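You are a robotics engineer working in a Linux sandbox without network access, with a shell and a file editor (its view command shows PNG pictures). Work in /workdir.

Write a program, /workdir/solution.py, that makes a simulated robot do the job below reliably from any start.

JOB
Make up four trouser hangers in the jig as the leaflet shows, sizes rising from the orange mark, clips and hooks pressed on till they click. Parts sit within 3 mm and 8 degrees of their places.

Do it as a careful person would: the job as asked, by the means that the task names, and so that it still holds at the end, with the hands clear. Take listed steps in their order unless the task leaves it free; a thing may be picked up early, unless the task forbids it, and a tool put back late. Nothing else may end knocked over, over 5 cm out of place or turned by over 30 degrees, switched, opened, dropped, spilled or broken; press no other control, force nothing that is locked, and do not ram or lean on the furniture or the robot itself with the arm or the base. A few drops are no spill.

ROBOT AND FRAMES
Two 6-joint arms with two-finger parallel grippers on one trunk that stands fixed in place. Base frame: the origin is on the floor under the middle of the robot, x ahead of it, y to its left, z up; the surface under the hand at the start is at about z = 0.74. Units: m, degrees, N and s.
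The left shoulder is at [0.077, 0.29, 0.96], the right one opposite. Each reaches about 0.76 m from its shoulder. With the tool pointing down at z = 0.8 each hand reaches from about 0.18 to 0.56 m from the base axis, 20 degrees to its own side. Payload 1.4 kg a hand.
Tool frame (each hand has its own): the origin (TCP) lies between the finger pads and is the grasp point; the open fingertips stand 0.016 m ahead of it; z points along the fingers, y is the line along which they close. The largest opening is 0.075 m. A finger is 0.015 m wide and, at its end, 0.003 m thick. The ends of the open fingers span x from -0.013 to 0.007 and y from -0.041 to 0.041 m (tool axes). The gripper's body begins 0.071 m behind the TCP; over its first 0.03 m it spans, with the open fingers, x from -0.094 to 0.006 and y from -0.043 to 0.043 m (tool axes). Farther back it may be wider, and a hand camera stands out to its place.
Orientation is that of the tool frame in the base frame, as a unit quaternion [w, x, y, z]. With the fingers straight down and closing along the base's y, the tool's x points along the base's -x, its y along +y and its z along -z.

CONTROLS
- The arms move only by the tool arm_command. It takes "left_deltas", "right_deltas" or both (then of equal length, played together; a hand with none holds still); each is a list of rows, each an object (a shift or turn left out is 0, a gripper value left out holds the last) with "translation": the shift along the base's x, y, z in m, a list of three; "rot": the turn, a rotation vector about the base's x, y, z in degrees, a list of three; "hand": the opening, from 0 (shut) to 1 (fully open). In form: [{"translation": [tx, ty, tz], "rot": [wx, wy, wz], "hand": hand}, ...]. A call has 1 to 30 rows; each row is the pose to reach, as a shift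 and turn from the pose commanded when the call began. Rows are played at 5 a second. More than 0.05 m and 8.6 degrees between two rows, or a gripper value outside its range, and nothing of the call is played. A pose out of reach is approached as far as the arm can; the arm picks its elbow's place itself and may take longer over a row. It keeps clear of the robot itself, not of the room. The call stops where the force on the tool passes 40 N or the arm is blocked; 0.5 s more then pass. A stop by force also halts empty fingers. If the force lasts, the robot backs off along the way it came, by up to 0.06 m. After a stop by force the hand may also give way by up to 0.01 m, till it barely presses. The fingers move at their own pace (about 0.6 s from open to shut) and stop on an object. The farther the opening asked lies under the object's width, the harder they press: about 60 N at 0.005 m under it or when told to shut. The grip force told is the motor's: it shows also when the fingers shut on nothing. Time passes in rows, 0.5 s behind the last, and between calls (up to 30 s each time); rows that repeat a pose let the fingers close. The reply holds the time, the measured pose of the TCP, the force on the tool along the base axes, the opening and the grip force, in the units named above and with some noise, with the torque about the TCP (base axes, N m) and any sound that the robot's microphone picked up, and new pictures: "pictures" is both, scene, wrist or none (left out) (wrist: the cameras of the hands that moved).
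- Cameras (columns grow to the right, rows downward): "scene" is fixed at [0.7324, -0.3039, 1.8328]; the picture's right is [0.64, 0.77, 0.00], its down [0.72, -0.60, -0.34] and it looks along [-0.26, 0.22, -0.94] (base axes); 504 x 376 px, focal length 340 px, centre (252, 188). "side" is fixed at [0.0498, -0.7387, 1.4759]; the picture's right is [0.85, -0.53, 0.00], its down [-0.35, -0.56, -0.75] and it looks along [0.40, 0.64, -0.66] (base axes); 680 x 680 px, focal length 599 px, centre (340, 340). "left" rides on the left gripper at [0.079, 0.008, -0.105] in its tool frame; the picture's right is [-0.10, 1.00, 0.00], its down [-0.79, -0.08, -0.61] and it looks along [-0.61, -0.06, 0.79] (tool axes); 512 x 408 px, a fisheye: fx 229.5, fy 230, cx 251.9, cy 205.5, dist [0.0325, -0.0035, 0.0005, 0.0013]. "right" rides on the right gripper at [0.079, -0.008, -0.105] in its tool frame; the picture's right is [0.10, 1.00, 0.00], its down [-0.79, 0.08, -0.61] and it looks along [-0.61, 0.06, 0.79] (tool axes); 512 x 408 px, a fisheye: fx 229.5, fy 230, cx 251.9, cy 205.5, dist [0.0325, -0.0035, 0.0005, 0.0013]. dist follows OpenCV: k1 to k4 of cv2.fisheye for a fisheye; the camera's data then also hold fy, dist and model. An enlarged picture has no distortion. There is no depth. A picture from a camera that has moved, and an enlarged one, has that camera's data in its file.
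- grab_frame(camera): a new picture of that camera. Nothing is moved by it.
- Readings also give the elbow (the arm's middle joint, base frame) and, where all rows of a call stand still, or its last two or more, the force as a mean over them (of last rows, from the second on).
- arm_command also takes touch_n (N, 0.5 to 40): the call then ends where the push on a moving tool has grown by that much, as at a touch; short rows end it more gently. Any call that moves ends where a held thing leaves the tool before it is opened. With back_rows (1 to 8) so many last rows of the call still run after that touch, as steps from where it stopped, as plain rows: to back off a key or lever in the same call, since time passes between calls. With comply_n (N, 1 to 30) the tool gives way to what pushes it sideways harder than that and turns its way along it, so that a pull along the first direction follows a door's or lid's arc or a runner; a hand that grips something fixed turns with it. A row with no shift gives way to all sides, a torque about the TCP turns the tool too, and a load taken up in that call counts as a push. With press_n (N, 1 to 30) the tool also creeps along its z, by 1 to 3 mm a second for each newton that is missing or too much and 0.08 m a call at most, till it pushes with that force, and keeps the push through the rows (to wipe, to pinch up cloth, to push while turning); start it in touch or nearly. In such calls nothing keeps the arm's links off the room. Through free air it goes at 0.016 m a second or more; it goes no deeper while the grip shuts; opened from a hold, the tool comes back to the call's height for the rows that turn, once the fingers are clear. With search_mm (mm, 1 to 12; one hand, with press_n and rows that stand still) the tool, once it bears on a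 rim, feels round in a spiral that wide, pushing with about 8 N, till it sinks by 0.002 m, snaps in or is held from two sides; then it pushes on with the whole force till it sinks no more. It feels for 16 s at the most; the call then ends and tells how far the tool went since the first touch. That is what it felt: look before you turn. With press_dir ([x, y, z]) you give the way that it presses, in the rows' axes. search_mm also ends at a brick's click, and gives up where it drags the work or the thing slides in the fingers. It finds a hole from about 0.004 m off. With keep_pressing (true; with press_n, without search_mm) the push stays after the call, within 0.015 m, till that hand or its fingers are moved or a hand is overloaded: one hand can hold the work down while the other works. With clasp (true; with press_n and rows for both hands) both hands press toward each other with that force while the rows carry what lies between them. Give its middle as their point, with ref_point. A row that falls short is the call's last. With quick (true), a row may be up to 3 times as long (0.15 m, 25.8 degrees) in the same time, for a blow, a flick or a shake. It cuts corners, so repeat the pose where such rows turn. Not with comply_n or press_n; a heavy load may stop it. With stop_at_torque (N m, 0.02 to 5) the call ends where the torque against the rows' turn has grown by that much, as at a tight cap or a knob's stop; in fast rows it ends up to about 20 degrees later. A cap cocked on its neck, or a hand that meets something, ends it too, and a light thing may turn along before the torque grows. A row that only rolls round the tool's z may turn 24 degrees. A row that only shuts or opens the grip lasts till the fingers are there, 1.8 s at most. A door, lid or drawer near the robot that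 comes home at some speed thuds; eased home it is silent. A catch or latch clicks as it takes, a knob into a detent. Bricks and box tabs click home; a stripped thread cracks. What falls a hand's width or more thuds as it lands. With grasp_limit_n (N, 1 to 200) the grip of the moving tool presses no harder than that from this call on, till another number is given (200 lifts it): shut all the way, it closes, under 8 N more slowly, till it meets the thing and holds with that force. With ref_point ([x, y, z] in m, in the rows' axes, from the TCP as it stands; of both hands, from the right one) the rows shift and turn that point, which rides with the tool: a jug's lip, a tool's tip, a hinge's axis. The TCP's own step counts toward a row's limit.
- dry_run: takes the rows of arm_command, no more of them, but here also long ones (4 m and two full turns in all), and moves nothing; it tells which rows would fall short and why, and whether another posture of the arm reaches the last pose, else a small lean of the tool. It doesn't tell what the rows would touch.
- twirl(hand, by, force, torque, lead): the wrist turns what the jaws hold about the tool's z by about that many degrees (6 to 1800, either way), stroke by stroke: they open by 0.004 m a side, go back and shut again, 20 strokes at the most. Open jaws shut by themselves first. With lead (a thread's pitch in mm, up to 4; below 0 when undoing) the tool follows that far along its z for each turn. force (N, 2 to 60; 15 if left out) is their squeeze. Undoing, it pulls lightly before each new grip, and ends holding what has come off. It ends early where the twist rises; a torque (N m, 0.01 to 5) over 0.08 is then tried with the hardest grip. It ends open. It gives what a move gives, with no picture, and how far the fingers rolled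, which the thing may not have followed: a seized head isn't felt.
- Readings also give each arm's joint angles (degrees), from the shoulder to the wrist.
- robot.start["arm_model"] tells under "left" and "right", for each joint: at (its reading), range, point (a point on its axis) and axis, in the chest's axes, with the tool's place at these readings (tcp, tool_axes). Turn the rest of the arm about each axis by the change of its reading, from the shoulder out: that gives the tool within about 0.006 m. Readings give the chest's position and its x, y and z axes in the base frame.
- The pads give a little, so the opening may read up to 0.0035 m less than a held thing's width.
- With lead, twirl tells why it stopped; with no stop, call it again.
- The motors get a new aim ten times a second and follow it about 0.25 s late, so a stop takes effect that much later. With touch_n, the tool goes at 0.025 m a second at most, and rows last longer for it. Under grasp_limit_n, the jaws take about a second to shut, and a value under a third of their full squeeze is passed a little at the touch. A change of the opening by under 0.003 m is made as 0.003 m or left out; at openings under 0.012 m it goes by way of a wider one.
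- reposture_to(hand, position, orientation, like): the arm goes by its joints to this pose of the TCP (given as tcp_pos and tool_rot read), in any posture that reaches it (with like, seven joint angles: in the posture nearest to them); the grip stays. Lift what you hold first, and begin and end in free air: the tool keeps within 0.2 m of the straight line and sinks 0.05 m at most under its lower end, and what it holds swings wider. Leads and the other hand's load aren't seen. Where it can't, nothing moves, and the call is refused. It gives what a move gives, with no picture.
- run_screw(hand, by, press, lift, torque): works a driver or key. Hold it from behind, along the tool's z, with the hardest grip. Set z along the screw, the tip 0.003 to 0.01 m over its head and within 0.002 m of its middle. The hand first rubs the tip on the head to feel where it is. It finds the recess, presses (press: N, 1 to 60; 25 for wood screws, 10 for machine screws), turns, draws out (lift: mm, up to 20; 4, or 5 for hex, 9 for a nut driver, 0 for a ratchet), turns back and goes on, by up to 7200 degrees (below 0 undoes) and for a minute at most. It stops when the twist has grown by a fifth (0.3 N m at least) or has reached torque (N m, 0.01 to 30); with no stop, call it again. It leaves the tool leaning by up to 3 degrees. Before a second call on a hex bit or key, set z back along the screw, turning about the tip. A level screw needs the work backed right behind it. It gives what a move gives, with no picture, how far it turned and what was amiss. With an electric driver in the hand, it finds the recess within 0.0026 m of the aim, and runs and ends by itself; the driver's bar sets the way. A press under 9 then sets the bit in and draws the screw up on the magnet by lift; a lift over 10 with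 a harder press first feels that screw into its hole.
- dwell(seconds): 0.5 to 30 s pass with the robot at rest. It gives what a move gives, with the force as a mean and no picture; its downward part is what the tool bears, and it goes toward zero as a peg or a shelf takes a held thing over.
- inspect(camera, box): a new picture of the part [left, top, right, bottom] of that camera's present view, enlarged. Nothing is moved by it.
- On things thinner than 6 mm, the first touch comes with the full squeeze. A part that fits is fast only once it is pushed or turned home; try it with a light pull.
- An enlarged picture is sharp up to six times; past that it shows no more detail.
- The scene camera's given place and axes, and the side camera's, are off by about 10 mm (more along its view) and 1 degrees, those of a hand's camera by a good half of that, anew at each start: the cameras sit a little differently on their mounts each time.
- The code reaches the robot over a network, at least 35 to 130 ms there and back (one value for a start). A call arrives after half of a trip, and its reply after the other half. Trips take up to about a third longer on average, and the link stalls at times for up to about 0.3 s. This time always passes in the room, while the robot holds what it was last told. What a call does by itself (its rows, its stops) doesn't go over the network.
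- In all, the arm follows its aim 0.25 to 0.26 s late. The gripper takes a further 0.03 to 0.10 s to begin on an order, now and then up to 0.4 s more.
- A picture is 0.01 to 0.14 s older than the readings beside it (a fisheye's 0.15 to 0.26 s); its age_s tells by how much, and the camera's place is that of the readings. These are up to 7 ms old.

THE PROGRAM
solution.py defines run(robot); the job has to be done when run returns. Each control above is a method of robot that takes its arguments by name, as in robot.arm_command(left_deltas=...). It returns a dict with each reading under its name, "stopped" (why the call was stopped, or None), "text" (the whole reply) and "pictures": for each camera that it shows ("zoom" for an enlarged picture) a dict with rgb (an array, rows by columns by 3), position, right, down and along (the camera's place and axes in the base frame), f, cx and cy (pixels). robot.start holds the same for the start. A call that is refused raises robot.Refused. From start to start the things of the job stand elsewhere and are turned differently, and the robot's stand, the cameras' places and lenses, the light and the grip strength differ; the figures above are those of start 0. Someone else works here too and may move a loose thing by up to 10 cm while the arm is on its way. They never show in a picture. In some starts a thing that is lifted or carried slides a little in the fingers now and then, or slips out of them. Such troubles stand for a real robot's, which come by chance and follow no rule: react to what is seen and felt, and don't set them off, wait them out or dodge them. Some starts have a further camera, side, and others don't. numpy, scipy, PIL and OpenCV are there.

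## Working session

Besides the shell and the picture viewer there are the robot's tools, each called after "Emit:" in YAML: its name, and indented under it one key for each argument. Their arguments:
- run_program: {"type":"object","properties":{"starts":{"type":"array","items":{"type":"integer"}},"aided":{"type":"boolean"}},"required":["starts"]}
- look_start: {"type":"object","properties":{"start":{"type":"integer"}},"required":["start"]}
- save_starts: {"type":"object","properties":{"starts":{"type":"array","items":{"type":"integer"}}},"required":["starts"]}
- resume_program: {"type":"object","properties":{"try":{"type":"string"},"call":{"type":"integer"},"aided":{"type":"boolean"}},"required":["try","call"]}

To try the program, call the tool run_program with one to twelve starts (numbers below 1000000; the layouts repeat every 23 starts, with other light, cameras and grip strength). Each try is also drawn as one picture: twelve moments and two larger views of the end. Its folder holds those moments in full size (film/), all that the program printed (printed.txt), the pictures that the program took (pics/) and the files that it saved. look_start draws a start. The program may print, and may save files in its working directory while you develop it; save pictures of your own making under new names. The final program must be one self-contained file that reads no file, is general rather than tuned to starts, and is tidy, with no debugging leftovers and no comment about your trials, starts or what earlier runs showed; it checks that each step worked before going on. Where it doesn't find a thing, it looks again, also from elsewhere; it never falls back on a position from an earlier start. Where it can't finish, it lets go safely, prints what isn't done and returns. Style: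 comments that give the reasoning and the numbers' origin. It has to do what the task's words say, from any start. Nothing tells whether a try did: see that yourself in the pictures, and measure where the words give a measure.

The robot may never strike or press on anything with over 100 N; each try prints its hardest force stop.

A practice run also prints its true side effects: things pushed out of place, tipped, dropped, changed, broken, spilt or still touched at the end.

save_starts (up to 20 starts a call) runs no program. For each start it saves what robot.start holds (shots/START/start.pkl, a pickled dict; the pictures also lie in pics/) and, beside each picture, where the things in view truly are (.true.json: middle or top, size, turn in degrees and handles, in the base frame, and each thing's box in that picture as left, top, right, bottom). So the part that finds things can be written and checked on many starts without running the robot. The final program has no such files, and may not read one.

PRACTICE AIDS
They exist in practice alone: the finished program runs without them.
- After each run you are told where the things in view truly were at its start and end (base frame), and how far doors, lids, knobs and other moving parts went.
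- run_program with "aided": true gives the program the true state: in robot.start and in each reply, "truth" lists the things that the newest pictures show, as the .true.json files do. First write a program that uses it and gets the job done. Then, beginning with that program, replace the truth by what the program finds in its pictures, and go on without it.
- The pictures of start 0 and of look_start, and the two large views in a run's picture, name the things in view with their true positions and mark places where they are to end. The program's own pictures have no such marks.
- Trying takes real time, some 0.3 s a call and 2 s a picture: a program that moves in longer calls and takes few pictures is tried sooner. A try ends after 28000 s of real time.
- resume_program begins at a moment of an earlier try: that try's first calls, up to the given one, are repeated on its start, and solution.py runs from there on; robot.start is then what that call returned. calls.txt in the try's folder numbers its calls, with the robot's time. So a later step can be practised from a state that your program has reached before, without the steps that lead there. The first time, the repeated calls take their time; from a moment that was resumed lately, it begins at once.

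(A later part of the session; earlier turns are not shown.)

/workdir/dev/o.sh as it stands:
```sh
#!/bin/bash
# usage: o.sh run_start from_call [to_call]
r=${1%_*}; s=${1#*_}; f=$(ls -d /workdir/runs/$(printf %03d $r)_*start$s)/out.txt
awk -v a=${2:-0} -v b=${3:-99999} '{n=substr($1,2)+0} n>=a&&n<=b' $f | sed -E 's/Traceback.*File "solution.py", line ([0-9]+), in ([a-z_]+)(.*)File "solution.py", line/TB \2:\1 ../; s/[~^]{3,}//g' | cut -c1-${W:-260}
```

```bash
cd /workdir && export W=200; dev/o.sh 17_7 70; echo; dev/o.sh 17_11 13 28; dev/o.sh 17_11 72; echo;  dev/o.sh 17_12 72
```

```text
c72 p19 ! ["stopped in row 4 (left hand): the force on the tool changed by as much as was asked; the commanded pose now lies on the row's line, as far along as the tool got"]
c75 p19 ! ['every row is in reach']
c76 p19 ! ['every row is in reach']
c77 p19 ! ['every row is in reach']
c78 p19 ! ['every row is in reach']
c79 p19 ! ['every row is in reach']
c81 p19 examine clip [np.float64(1.12), np.float64(1.13), np.float64(0.71), np.float64(0.72)] [ 0.4 -3.1 2.7]
c81 p20 route fit 2.6 right hold[ 0. 0. 45.] w22 yaw-148 lean-25 tilt1
c83 p20 pre right 0.79 [ 0.5 -2.1 1.1] [ 0.1 0.4 -0.1]
c86 p21 closed 0.0213 0.022 53.2 [-0.7 3.5 0.4 0.8 -0.2 0.2] [-1.8, -0.8, 3.8]
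c88 p21 held right 0.86 [ 0.8 0.1 -1.2] [-0.5 1.5 -0.9]
c88 p22 step fit 0.9 right hold[ 0. 0. 45.] w22 yaw0 lean62 tilt0
c91 p22 jig right 0.79 [ 0.4 0.3 0.5 0. -0.3 0.2] 1
c92 p23 held right 0.81 [0.1 0. 0. ] [-0. 0.1 0.3]
c93 p24 target right 0.52 [-0.5 0. -1.4] [-0.1 -4.2 -0.1]
c97 p25 clip 36 [ 3.4 -0.3 44.4] [-3.7, -1.3, 7.4]
c99 p25 clip 28 [ 6.1 0.5 42. ] [-7.2, -4.0, 12.8]
c101 p25 clip 20 [12.3 1.4 37.1] [-4.2, -3.9, 17.8]
c103 p25 clip 15 [13.2 2.5 30.2] [-2.9, -5.6, 23.7]
c105 p25 clip 11 [13. 3. 25.1] [0.4, -7.9, 28.5]
c106 p25 held right 0.64 [-1. -0.6 1.1] [-1.7 0.4 -0.8]
c109 p26 watch right 0.21 [0. 0. 0.] [0. 0. 0.]
c109 p27 clip at [15.3 2.8 27.1 0.2 -3.7 -2.4]
c110 p27 ! ['every row is in reach']
c112 p27 examine red marker [np.float64(1.41), np.float64(1.41)] [-1. -2.4 1.5]
c113 p28 ! ['left hand would fall short: row 1, 2 (row 1: the arm would meet the other arm; short by 0.021 m and 4.0 degrees; no clear posture reaches the last pose from here; it does with the tool tu
c114 p28 ! ['left hand would fall short: row 1, 2 (row 1: the arm would meet the other arm; short by 0.045 m and 7.0 degrees; no clear posture reaches the last pose from here; it does with the tool tu
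c115 p28 ! ['left hand would fall short: row 1, 2 (row 1: the arm would meet the other arm; short by 0.057 m and 8.0 degrees; no clear posture reaches the last pose from here)']
c116 p28 ! ['left hand would fall short: row 1, 2 (row 1: the arm would meet the other arm; short by 0.021 m and 4.0 degrees; no clear posture reaches the last pose from here; it does with the tool tu
c117 p28 ! ['left hand would fall short: row 1, 2 (row 1: the arm would meet the other arm; short by 0.009 m and 2.0 degrees; no clear posture reaches the last pose from here; it does with the tool tu
c118 p28 ! ['left hand would fall short: row 1, 2 (row 1: the arm would meet the other arm; short by 0.03 m and 6.0 degrees; no clear posture reaches the last pose from here; it does with the tool tur
c119 p28 ! ['left hand would fall short: row 1, 2 (row 1: the arm would meet the other arm; short by 0.033 m and 5.0 degrees; no clear posture reaches the last pose from here; it does with the tool tu
c120 p28 ! ['left hand would fall short: row 2 (row 2: the arm would meet the other arm; short by 0.032 m and 0.0 degrees; another posture of the arm reaches the last pose)']
c121 p28 ! ['left hand would fall short: row 1, 2 (row 1: the arm would meet the other arm; short by 0.034 m and 6.0 degrees; no clear posture reaches the last pose from here; it does with the tool tu
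c122 p28 ! ['left hand would fall short: row 1, 2 (row 1: the arm would meet the other arm; short by 0.019 m and 3.0 degrees; no clear posture reaches the last pose from here; it does with the tool tu
c123 p28 ! ['left hand would fall short: row 1, 2 (row 1: the arm would meet the other arm; short by 0.069 m and 10.0 degrees; no clear posture reaches the last pose from here)']
c124 p28 ! ['left hand would fall short: row 1, 2 (row 1: the arm would meet the other arm; short by 0.038 m and 7.0 degrees; no clear posture reaches the last pose from here)']
c125 p28 ! ['left hand would fall short: row 1, 2 (row 1: the arm would meet the other arm; short by 0.048 m and 8.0 degrees; no clear posture reaches the last pose from here; it does with the tool tu
c126 p28 ! ['left hand would fall short: row 1, 2 (row 1: the arm would meet the other arm; short by 0.075 m and 9.0 degrees; no clear posture reaches the last pose from here; it does with the tool tu
c127 p28 ! ['every row is in reach']
c128 p28 ! ["right hand would fall short: row 2 (row 2: the arm would meet the robot's body; short by 0.04 m and 0.0 degrees; no clear posture reaches the last pose from here; it does with the tool tu
c129 p28 ! ["right hand would fall short: row 1, 2 (row 1: the arm would meet the robot's body; short by 0.008 m and 10.0 degrees; no clear posture reaches the last pose from here; it does with the to
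c130 p28 ! ['every row is in reach']
c131 p28 ! ["right hand would fall short: row 1, 2 (row 1: the arm would meet the robot's body; short by 0.007 m and 9.0 degrees; no clear posture reaches the last pose from here; it does with the too
c132 p28 ! ["right hand would fall short: row 1, 2 (row 1: the arm would meet the robot's body; short by 0.008 m and 9.0 degrees; no clear posture reaches the last pose from here; it does with the too
c133 p28 ! ["right hand would fall short: row 1, 2 (row 1: the arm would meet the robot's body; short by 0.006 m and 8.0 degrees; no clear posture reaches the last pose from here; it does with the too
c134 p28 ! ["right hand would fall short: row 1, 2 (row 1: the arm would meet the robot's body; short by 0.009 m and 11.0 degrees; no clear posture reaches the last pose from here; it does with the to
c135 p28 ! ["right hand would fall short: row 1, 2 (row 1: the arm would meet the robot's body; short by 0.005 m and 7.0 degrees; no clear posture reaches the last pose from here; it does with the too
c136 p28 ! ["right hand would fall short: row 1, 2 (row 1: the arm would meet the robot's body; short by 0.008 m and 9.0 degrees; no clear posture reaches the last pose from here; it does with the too
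c137 p28 ! ["right hand would fall short: row 1, 2 (row 1: the arm would meet the robot's body; short by 0.005 m and 5.0 degrees; no clear posture reaches the last pose from here; it does with the too
c138 p28 ! ["right hand would fall short: row 1, 2 (row 1: the arm would meet the robot's body; short by 0.006 m and 6.0 degrees; no clear posture reaches the last pose from here; it does with the too
c139 p28 ! ["right hand would fall short: row 1, 2 (row 1: the arm would meet the robot's body; short by 0.01 m and 12.0 degrees; no clear posture reaches the last pose from here; it does with the too
c140 p28 ! ["right hand would fall short: row 1, 2 (row 1: the arm would meet the robot's body; short by 0.005 m and 6.0 degrees; no clear posture reaches the last pose from here; it does with the too
c141 p28 ! ["right hand would fall short: row 1, 2 (row 1: the arm would meet the robot's body; short by 0.008 m and 9.0 degrees; no clear posture reaches the last pose from here; it does with the too
c142 p28 ! ["right hand would fall short: row 1, 2 (row 1: the arm would meet the robot's body; short by 0.005 m and 5.0 degrees; no clear posture reaches the last pose from here; it does with the too
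c143 p28 ! ["right hand would fall short: row 2 (row 2: the arm would meet the robot's body; short by 0.041 m and 1.0 degrees; no clear posture reaches the last pose from here; it does with the tool t
c144 p28 ! ["right hand would fall short: row 1, 2 (row 1: the arm would meet the robot's body; short by 0.004 m and 4.0 degrees; no clear posture reaches the last pose from here; it does with the too
c145 p28 ! ["right hand would fall short: row 2 (row 2: the arm would meet the robot's body; short by 0.04 m and 2.0 degrees; no clear posture reaches the last pose from here; it does with the tool tu
c146 p28 ! ["right hand would fall short: row 1, 2 (row 1: the arm would meet the robot's body; short by 0.007 m and 7.0 degrees; no clear posture reaches the last pose from here; it does with the too
c147 p28 ! ["right hand would fall short: row 1, 2 (row 1: the arm would meet the robot's body; short by 0.005 m and 5.0 degrees; no clear posture reaches the last pose from here; it does with the too
c148 p28 ! ["right hand would fall short: row 1, 2 (row 1: the arm would meet the robot's body; short by 0.011 m and 14.0 degrees; no clear posture reaches the last pose from here; it does with the to
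c149 p28 ! ['every row is in reach']
c150 p28 ! ['every row is in reach']
c151 p28 ! ["right hand would fall short: row 1, 2 (row 1: the arm would meet the robot's body; short by 0.008 m and 9.0 degrees; no clear posture reaches the last pose from here; it does with the too
c152 p28 ! ['every row is in reach']
c153 p28 ! ["right hand would fall short: row 1, 2 (row 1: the arm would meet the robot's body; short by 0.004 m and 4.0 degrees; no clear posture reaches the last pose from here; it does with the too
c154 p28 ! ["right hand would fall short: row 1, 2 (row 1: the arm would meet the robot's body; short by 0.004 m and 5.0 degrees; no clear posture reaches the last pose from here; it does with the too
c155 p28 ! ["right hand would fall short: row 1, 2 (row 1: the arm would meet the robot's body; short by 0.006 m and 7.0 degrees; no clear posture reaches the last pose from here; it does with the too
c156 p28 ! ["right hand would fall short: row 1, 2 (row 1: the arm would meet the robot's body; short by 0.008 m and 9.0 degrees; no clear posture reaches the last pose from here; it does with the too
c157 p28 ! ['every row is in reach']
c158 p28 ! ["right hand would fall short: row 1, 2 (row 1: the arm would meet the robot's body; short by 0.008 m and 8.0 degrees; no clear posture reaches the last pose from here; it does with the too
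c159 p28 ! ["right hand would fall short: row 1, 2 (row 1: the arm would meet the robot's body; short by 0.003 m and 3.0 degrees; no clear posture reaches the last pose from here; it does with the too
c160 p28 ! ["right hand would fall short: row 1, 2 (row 1: the arm would meet the robot's body; short by 0.008 m and 10.0 degrees; no clear posture reaches the last pose from here; it does with the to
c161 p28 ! ["right hand would fall short: row 1, 2 (row 1: the arm would meet the robot's body; short by 0.004 m and 5.0 degrees; no clear posture reaches the last pose from here; it does with the too
c162 p28 ! ['every row is in reach']
c163 p28 ! ["right hand would fall short: row 1, 2 (row 1: the arm would meet the robot's body; short by 0.008 m and 9.0 degrees; no clear posture reaches the last pose from here; it does with the too
c164 p28 ! ['every row is in reach']
c165 p28 ! ['every row is in reach']
c166 p28 ! ["right hand would fall short: row 2 (row 2: the arm would meet the robot's body; short by 0.04 m and 2.0 degrees; no clear posture reaches the last pose from here; it does with the tool tu
c167 p28 ! ["right hand would fall short: row 1, 2 (row 1: the arm would meet the robot's body; short by 0.004 m and 5.0 degrees; no clear posture reaches the last pose from here; it does with the too
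c168 p28 ! ["right hand would fall short: row 1, 2 (row 1: the arm would meet the robot's body; short by 0.008 m and 8.0 degrees; no clear posture reaches the last pose from here; it does with the too
c169 p28 ! ['every row is in reach']
c170 p28 ! ['every row is in reach']
c171 p28 ! ["right hand would fall short: row 1, 2 (row 1: the arm would meet the robot's body; short by 0.008 m and 9.0 degrees; no clear posture reaches the last pose from here; it does with the too
c172 p28 ! ["right hand would fall short: row 1, 2 (row 1: the arm would meet the robot's body; short by 0.008 m and 9.0 degrees; no clear posture reaches the last pose from here; it does with the too
c173 p28 ! ["right hand would fall short: row 1, 2 (row 1: the arm would meet the robot's body; short by 0.013 m and 16.0 degrees; no clear posture reaches the last pose from here; it does with the to
c174 p28 ! ["right hand would fall short: row 1, 2 (row 1: the arm would meet the robot's body; short by 0.004 m and 5.0 degrees; no clear posture reaches the last pose from here; it does with the too
c175 p28 ! ["right hand would fall short: row 1, 2 (row 1: the arm would meet the robot's body; short by 0.008 m and 9.0 degrees; no clear posture reaches the last pose from here; it does with the too
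c176 p28 ! ["right hand would fall short: row 1, 2 (row 1: the arm would meet the robot's body; short by 0.005 m and 7.0 degrees; no clear posture reaches the last pose from here; it does with the too
c177 p28 ! ["right hand would fall short: row 1, 2 (row 1: the arm would meet the robot's body; short by 0.004 m and 5.0 degrees; no clear posture reaches the last pose from here; it does with the too
c178 p28 ! ["right hand would fall short: row 1, 2 (row 1: the arm would meet the robot's body; short by 0.009 m and 10.0 degrees; no clear posture reaches the last pose from here; it does with the to
c179 p28 ! ["right hand would fall short: row 1, 2 (row 1: the arm would meet the robot's body; short by 0.01 m and 10.0 degrees; no clear posture reaches the last pose from here; it does with the too
c180 p28 ! ['every row is in reach']
c181 p28 ! ["right hand would fall short: row 1, 2 (row 1: the arm would meet the robot's body; short by 0.004 m and 6.0 degrees; no clear posture reaches the last pose from here; it does with the too
c182 p28 ! ["right hand would fall short: row 1, 2 (row 1: the arm would meet the robot's body; short by 0.009 m and 10.0 degrees; no clear posture reaches the last pose from here; it does with the to
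c183 p28 ! ["right hand would fall short: row 1, 2 (row 1: the arm would meet the robot's body; short by 0.006 m and 9.0 degrees; no clear posture reaches the last pose from here; it does with the too
c184 p28 ! ["right hand would fall short: row 1, 2 (row 1: the arm would meet the robot's body; short by 0.004 m and 5.0 degrees; no clear posture reaches the last pose from here; it does with the too
c185 p28 ! ['every row is in reach']
c186 p28 ! ["right hand would fall short: row 1, 2 (row 1: the arm would meet the robot's body; short by 0.008 m and 9.0 degrees; no clear posture reaches the last pose from here; it does with the too
c187 p28 ! ["right hand would fall short: row 1, 2 (row 1: the arm would meet the robot's body; short by 0.01 m and 11.0 degrees; no clear posture reaches the last pose from here; it does with the too
c188 p28 ! ["right hand would fall short: row 1, 2 (row 1: the arm would meet the robot's body; short by 0.012 m and 12.0 degrees; no clear posture reaches the last pose from here; it does with the to
c189 p28 ! ["right hand would fall short: row 1, 2 (row 1: the arm would meet the robot's body; short by 0.005 m and 8.0 degrees; no clear posture reaches the last pose from here; it does with the too
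c190 p28 ! ["right hand would fall short: row 1, 2 (row 1: the arm would meet the robot's body; short by 0.011 m and 13.0 degrees; no clear posture reaches the last pose from here; it does with the to
c191 p28 ! ["right hand would fall short: row 1, 2 (row 1: the arm would meet the robot's body; short by 0.013 m and 14.0 degrees; no clear posture reaches the last pose from here; it does with the to
c191 p28 route fit 1.3 right hold[0. 0. 9.] w22 yaw-60 lean-14 tilt-2
c192 p28 ! ['every row is in reach']
c194 p28 pre right 0.71 [ 0.7 0.7 -0.6] [ 0.6 -1.7 0.1]
c195 p29 ! ["right hand out of reach, approached as far as the arm can: row 3 (row 3: the arm would meet the robot's body; short by 0.007 m and 0.0 degrees)"]
c196 p29 ! ["right hand out of reach, approached as far as the arm can: row 1 (row 1: the arm would meet the robot's body; short by 0.025 m and 0.0 degrees)"]
c197 p29 ! ["right hand out of reach, approached as far as the arm can: row 1 (row 1: the arm would meet the robot's body; short by 0.024 m and 0.0 degrees)"]
c198 p29 closed 0.0 0.022 36.0 [ 2.1 -3.8 26.9 0.4 0.2 -0.1] [0.2, -0.3, 0.0]
c198 p29 TB pick:1545 .. 1534, in close_on raise Trouble('the fingers did not close on the part as planned') <run_path>.Trouble: the fingers did not close on the part as planned
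c198 p29 END real 328 s cpu 20 s

c27 p1 fixture 0.59 [-4.2 -5.2 29.6 0.8 -0.9 -0.5]
c27 p1 fixture 0.59 [-4.2 -5.2 29.6 0.8 -0.9 -0.4]
c27 p1 survey ba72 ba72 ba71 ba70 cl66 cl66 cl61 cl60 cl60 cl59 cl59 cl49 ye74 gr64 bl57 re66 ho56 ho56 ho47 ho46
c28 p2 ! ['every row is in reach']
c75 p19 ! ['every row is in reach']
c76 p19 ! ['every row is in reach']
c77 p19 ! ['every row is in reach']
c78 p19 ! ['every row is in reach']
c79 p19 ! ['every row is in reach']
c80 p19 ! ['every row is in reach']
c81 p19 ! ['every row is in reach']
c82 p19 ! ['every row is in reach']
c83 p19 ! ['every row is in reach']
c84 p19 ! ['every row is in reach']
c85 p19 ! ['every row is in reach']
c86 p19 ! ['every row is in reach']
c87 p19 ! ['every row is in reach']
c88 p19 ! ['every row is in reach']
c90 p19 examine clip [np.float64(1.07), np.float64(1.07), np.float64(0.66), np.float64(0.66)] [ 1. -0.7 1.3]
c90 p20 route pass 2.7 right hold[ 0. 0. 10.] w22 yaw15 lean14 tilt-1
c92 p20 pre right 0.88 [ 1.3 -1.6 -1.4] [ 1.3 -0.4 -0.3]
c95 p21 closed 0.0214 0.022 45.7 [-1.2 2.3 0.7 0.8 0.5 -0.3] [-2.0, 0.8, 1.4]
c97 p21 held right 0.81 [ 0.3 0.7 -2.2] [ 0.5 -0.7 1.4]
c97 p22 step pass 2.5 left hold[ 0. 0. 45.] w22
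c100 p22 ! ['every row is in reach']
c102 p22 offer left 0.79 [ 2.7 -3.6 -4.2] [-1.1 0. -0.6]
c104 p23 closed 0.0214 0.022 45.0 [ 0.3 -0.1 -0.5 -0.3 0.1 0. ] [0.9, 1.0, -0.2]
c107 p23 held left 0.74 [-0.2 0.8 0.5] [0.2 0.1 0. ]
c107 p24 step fit 0.0 left hold[ 0. 0. 45.] w22 yaw0 lean24 tilt0
c110 p24 jig left 0.65 [ 0.6 0.4 0.1 -0.2 -0.1 0.1] 1
c111 p25 held left 0.78 [ 0.2 0. -0.2] [-0. 0.1 -0.1]
c112 p26 target left 0.77 [-0.6 -0.2 -0.1] [-0. -2.3 -0. ]
c116 p27 clip 36 [ 0.8 -0.1 37.5] [-1.1, 0.3, 0.0]
c118 p27 clip 28 [-0.1 -0.5 29.7] [0.2, -0.9, 0.3]
c120 p27 clip 20 [ 0.5 -0.7 18.9] [0.1, 0.0, -0.2]
c122 p27 clip 15 [-0.4 0.5 13. ] [-0.1, -0.7, -0.1]
c124 p27 clip 11 [ 0.5 0.4 11.9] [1.0, -0.1, -0.8]
c125 p27 held left 0.72 [ 0.3 -0. -0.2] [ 0. 0.2 -0.1]
c128 p28 watch left 0.47 [ 0.4 1.3 -9.2] [ 9.7 1.9 -1.5]
c128 p29 clip at [ 0. 6.7 2.9 10. 2.3 -1.5]
c131 p29 examine red marker [np.float64(1.21), np.float64(1.24)] [ 0.3 -0.2 0.3]
c131 p30 route fit 0.2 right hold[0. 0. 9.] w22 yaw105 lean25 tilt-1
c133 p30 pre right 0.69 [ 1. -1.1 -1. ] [3.2 2.7 0.4]
c137 p31 closed 0.0211 0.022 46.6 [-2.6 0.1 0.6 -0.1 0.5 -0.1] [1.1, -0.8, 2.3]
c139 p31 held right 0.45 [-0.8 2.4 -0.7] [3.7 2.6 0.3]
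c139 p32 step fit 0.1 right hold[0. 0. 9.] w22 yaw44 lean24 tilt-1
c141 p32 jig right 0.52 [-0.8 -2.1 0.1 -0.2 0. -0.1] 4
c142 p33 held right 0.48 [ 0.2 0.1 -0.2] [-0.1 0. 0. ]
c143 p34 target right 0.73 [-0.2 -0.5 0.1] [-0.1 -1.4 0.2]
c152 p36 mark 16 [-1.3 -0.1 14.9] [1.6, 1.1, 0.8]
c154 p36 mark 14 [ 1.1 0.3 15. ] [-0.7, -1.3, -0.1]
c156 p36 mark 12 [ 0.2 -0. 12.1] [-0.1, -0.3, -1.0]
c158 p36 mark 8 [-0.4 -0.3 7.9] [-1.7, -0.4, 0.5]
c160 p36 mark 3 [0.4 0.3 2.5] [-0.5, -0.1, 0.3]
c164 p37 watch right 0.78 [ 1.5 -0.8 -1.1] [0.4 1.5 0.2]
c164 p38 marker at [ 1.3 -0.7 -1.1 0.4 1.5 0.2]
c165 p38 ! ['every row is in reach']
c166 p38 ! ['every row is in reach']
c167 p38 ! ['every row is in reach']
c168 p38 ! ["right hand would fall short: row 2 (row 2: the arm would meet the robot's body; short by 0.021 m and 0.0 degrees; no clear posture reaches the last pose from here; it does with the tool t
c169 p38 ! ["right hand would fall short: row 1, 2 (row 1: the arm would meet the robot's body; short by 0.031 m and 2.0 degrees; no clear posture reaches the last pose from here; it does with the too
c171 p38 examine hook [np.float64(0.78), np.float64(0.79)] [ 0.3 -2.4 -2.8]
c171 p39 route lay 12.1 left hold[ 0. 0. 20.] w15 yaw90 lean-5 tilt0
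c173 p39 pre left 0.28 [0. 0. 0.] [0. 0. 0.]
c173 p40 TB fetch:1580 .. 1542, in pick raise Trouble('the part is not where it was') <run_path>.Trouble: the part is not where it was
c173 p40 END real 392 s cpu 24 s

c74 p19 ! ['every row is in reach']
c75 p19 ! ['every row is in reach']
c76 p19 ! ['every row is in reach']
c77 p19 ! ['every row is in reach']
c78 p19 ! ['every row is in reach']
c79 p19 ! ['every row is in reach']
c80 p19 ! ['every row is in reach']
c81 p19 ! ['every row is in reach']
c82 p19 ! ['every row is in reach']
c83 p19 ! ['every row is in reach']
c84 p19 ! ['every row is in reach']
c86 p19 examine clip [np.float64(1.33), np.float64(1.34), np.float64(0.87), np.float64(0.87)] [-1. -1.1 2.2]
c86 p20 route pass 2.8 right hold[ 0. 0. 10.] w22 yaw-3 lean14 tilt2
c88 p20 pre right 0.81 [ 1.4 -0.9 -0.7] [-2. 0.8 -0.2]
c91 p21 closed 0.0213 0.022 45.8 [ 0.6 1. 0.2 0.2 -0.1 -0.1] [-0.4, -0.7, 4.7]
c93 p21 held right 0.72 [-0.4 0.5 -0.3] [ 0.8 0.7 -0. ]
c93 p22 step pass 2.6 left hold[ 0. 0. 45.] w22
c96 p22 offer left 0.76 [-2.1 -4.1 -1.2] [ 0.7 0. -1. ]
c99 p23 closed 0.0213 0.022 49.6 [ 1.7 -0.6 0.7 -0.1 -0.3 -0. ] [-1.0, 0.5, 0.5]
c102 p23 held left 0.61 [-0.4 1.3 0.3] [0.1 0.1 0.3]
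c102 p24 step fit 0.1 left hold[ 0. 0. 45.] w22 yaw0 lean25 tilt0
c104 p24 jig left 0.5 [-0.2 -0.6 -0.2 -0.1 0. -0.2] 1
c105 p25 held left 0.71 [-0.6 -0. 0.6] [-0. -0.4 -0.6]
c106 p26 target left 0.59 [0.2 0.5 1.1] [ 0.5 -1.6 -0.4]
c112 p27 clip 36 [-0.9 -0.3 36.4] [1.4, 0.7, -0.1]
c114 p27 clip 28 [-0.1 -0.7 28.7] [-1.7, 1.1, 0.2]
c116 p27 clip 20 [-0.6 -0. 20.5] [-1.2, 0.7, -0.3]
c118 p27 clip 15 [ 0.1 -0.3 15.6] [0.2, -0.7, 0.3]
c120 p27 clip 11 [-0.2 -0.6 10.6] [0.1, 0.3, -0.7]
c121 p27 held left 0.74 [-0.4 0. 0.2] [ 0.1 0.2 -0.3]
c124 p28 watch left 0.17 [0. 0. 0.] [0. 0. 0.]
c124 p29 clip at [ -0.5 -0.7 10.7 -5.1 -1.5 179.7]
c126 p29 examine red marker [np.float64(1.55), np.float64(1.54)] [ 0. -1.8 1.3]
c126 p30 route fit 1.2 right hold[0. 0. 9.] w22 yaw-44 lean40 tilt0
c128 p30 pre right 0.0 [0. 0. 0.] [0. 0. 0.]
c128 p31 TB fetch:1580 .. 1542, in pick raise Trouble('the part is not where it was') <run_path>.Trouble: the part is not where it was
c128 p31 END real 316 s cpu 19 s
```

```bash
cd /workdir && ls -la . src exp dev && wc -l src/*.py exp/*.py && cat build.sh
```

```text
.:
total 140
drwxr-xr-x 10 agent agent  4096 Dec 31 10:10 .
drwxr-xr-x 22 root  root   4096 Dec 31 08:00 ..
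-rwxr-xr-x  1 agent agent   390 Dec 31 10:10 build.sh
drwxr-xr-x  2 agent agent  4096 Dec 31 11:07 dev
drwxr-xr-x  2 agent agent  4096 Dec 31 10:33 exp
drwxr-xr-x  2 agent agent  4096 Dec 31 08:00 pics
drwxr-xr-x 45 agent agent  4096 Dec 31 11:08 runs
drwxr-xr-x 29 agent agent  4096 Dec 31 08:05 shots
-rw-r--r--  1 agent agent 87575 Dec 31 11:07 solution.py
drwxr-xr-x  2 agent agent  4096 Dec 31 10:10 src
drwxr-xr-x  3 agent agent  4096 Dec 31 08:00 start0
drwxr-xr-x  2 agent agent  4096 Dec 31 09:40 view

dev:
total 185772
drwxr-xr-x  2 agent agent      4096 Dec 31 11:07 .
drwxr-xr-x 10 agent agent      4096 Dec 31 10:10 ..
-rw-r--r--  1 agent agent      1508 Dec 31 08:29 P.pkl
-rw-r--r--  1 agent agent      2336 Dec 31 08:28 bundle.py
-rw-r--r--  1 agent agent      1888 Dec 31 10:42 c1.py
-rw-r--r--  1 agent agent       818 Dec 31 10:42 c2.py
-rw-r--r--  1 agent agent       313 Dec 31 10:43 ed.py
-rw-r--r--  1 agent agent      3126 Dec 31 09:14 fing.py
-rw-r--r--  1 agent agent      3662 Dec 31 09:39 found0.pkl
-rw-r--r--  1 agent agent      3662 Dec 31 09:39 found1.pkl
-rw-r--r--  1 agent agent      3662 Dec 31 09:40 found10.pkl
-rw-r--r--  1 agent agent      3662 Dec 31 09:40 found11.pkl
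-rw-r--r--  1 agent agent      3662 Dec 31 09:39 found12.pkl
-rw-r--r--  1 agent agent      3662 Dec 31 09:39 found13.pkl
-rw-r--r--  1 agent agent      3662 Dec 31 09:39 found14.pkl
-rw-r--r--  1 agent agent      3662 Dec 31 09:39 found15.pkl
-rw-r--r--  1 agent agent      3662 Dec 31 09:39 found16.pkl
-rw-r--r--  1 agent agent      3662 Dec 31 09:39 found17.pkl
-rw-r--r--  1 agent agent      3662 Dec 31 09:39 found18.pkl
-rw-r--r--  1 agent agent      3662 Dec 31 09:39 found19.pkl
-rw-r--r--  1 agent agent      3662 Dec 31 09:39 found2.pkl
-rw-r--r--  1 agent agent      3662 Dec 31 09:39 found20.pkl
-rw-r--r--  1 agent agent      3662 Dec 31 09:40 found21.pkl
-rw-r--r--  1 agent agent      3662 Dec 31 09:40 found22.pkl
-rw-r--r--  1 agent agent      3662 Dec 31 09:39 found3.pkl
-rw-r--r--  1 agent agent      3662 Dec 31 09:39 found4.pkl
-rw-r--r--  1 agent agent      3308 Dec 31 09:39 found5.pkl
-rw-r--r--  1 agent agent      3662 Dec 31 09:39 found6.pkl
-rw-r--r--  1 agent agent      3662 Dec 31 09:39 found7.pkl
-rw-r--r--  1 agent agent      3662 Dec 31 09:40 found8.pkl
-rw-r--r--  1 agent agent      3662 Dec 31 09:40 found9.pkl
-rw-r--r--  1 agent agent      7716 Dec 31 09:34 frames.pkl
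-rw-r--r--  1 agent agent       579 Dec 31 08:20 lg.py
-rw-r--r--  1 agent agent       793 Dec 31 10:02 lib.py
-rw-r--r--  1 agent agent       672 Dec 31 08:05 mont.py
-rwxr-xr-x  1 agent agent       355 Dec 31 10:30 o.sh
-rw-r--r--  1 agent agent      1476 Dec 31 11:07 p1.py
-rw-r--r--  1 agent agent       480 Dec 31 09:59 p2.py
-rw-r--r--  1 agent agent      1092 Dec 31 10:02 p3.py
-rw-r--r--  1 agent agent      1837 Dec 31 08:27 pre.py
-rw-r--r--  1 agent agent      2793 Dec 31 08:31 pshapes.py
-rw-r--r--  1 agent agent      1121 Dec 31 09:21 s1.py
-rw-r--r--  1 agent agent      1318 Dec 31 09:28 s2.py
-rw-r--r--  1 agent agent       709 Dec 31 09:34 s3.py
-rw-r--r--  1 agent agent       615 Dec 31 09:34 s4.py
-rw-r--r--  1 agent agent       673 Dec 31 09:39 s5.py
-rw-r--r--  1 agent agent 190010837 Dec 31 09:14 survey.pkl
-rw-r--r--  1 agent agent       746 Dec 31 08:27 t1.py
-rw-r--r--  1 agent agent      2409 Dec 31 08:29 t2.py
-rw-r--r--  1 agent agent      2097 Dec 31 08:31 t3.py
-rw-r--r--  1 agent agent      1086 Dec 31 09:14 top.py
-rw-r--r--  1 agent agent       802 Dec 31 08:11 truth.py
-rw-r--r--  1 agent agent       519 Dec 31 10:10 v.py

exp:
total 56
drwxr-xr-x  2 agent agent 4096 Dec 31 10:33 .
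drwxr-xr-x 10 agent agent 4096 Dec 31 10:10 ..
-rw-r--r--  1 agent agent 3827 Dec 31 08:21 base.py
-rw-r--r--  1 agent agent 3003 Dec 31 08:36 base2.py
-rw-r--r--  1 agent agent 1663 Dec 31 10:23 dbg.py
-rw-r--r--  1 agent agent 1901 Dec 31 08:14 e1.py
-rw-r--r--  1 agent agent 2171 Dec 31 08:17 e2.py
-rw-r--r--  1 agent agent  787 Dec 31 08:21 e3.py
-rw-r--r--  1 agent agent 1567 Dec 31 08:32 e4.py
-rw-r--r--  1 agent agent  600 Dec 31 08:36 e5.py
-rw-r--r--  1 agent agent  983 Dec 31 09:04 e6.py
-rw-r--r--  1 agent agent 1039 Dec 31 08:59 e7.py
-rw-r--r--  1 agent agent 3084 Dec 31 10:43 f1.py
-rw-r--r--  1 agent agent 1282 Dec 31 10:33 f2.py

src:
total 108
drwxr-xr-x  2 agent agent  4096 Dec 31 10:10 .
drwxr-xr-x 10 agent agent  4096 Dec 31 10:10 ..
-rw-r--r--  1 agent agent  9560 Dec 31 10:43 arm.py
-rw-r--r--  1 agent agent 14464 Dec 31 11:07 cell.py
-rw-r--r--  1 agent agent 13323 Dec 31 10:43 fit.py
-rw-r--r--  1 agent agent  5658 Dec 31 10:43 job.py
-rw-r--r--  1 agent agent  3231 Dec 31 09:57 kin.py
-rw-r--r--  1 agent agent  3852 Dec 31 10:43 parts.py
-rw-r--r--  1 agent agent 14006 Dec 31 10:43 plan.py
-rw-r--r--  1 agent agent  6415 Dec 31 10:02 route.py
-rw-r--r--  1 agent agent 12319 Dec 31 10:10 survey.py
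   200 src/arm.py
   249 src/cell.py
   258 src/fit.py
   105 src/job.py
    78 src/kin.py
    76 src/parts.py
   262 src/plan.py
   112 src/route.py
   254 src/survey.py
    68 exp/base.py
    56 exp/base2.py
    32 exp/dbg.py
    29 exp/e1.py
    41 exp/e2.py
    10 exp/e3.py
    31 exp/e4.py
     8 exp/e5.py
    16 exp/e6.py
    15 exp/e7.py
    47 exp/f1.py
    23 exp/f2.py
  1970 total
#!/bin/bash
cd /workdir; F=$(ls src/{kin,fit,parts,arm,survey,plan,route,cell,job,main}.py 2>/dev/null >/dev/null; for n in kin fit parts arm survey plan route cell job main; do [ -f src/$n.py ] && echo src/$n.py; done)
if [ "$1" = final ]; then cat $F | grep -v '#D$' > solution.py; else cat $F exp/dbg.py $1 > solution.py; fi
python3 -c "import ast;ast.parse(open('solution.py').read())"
```

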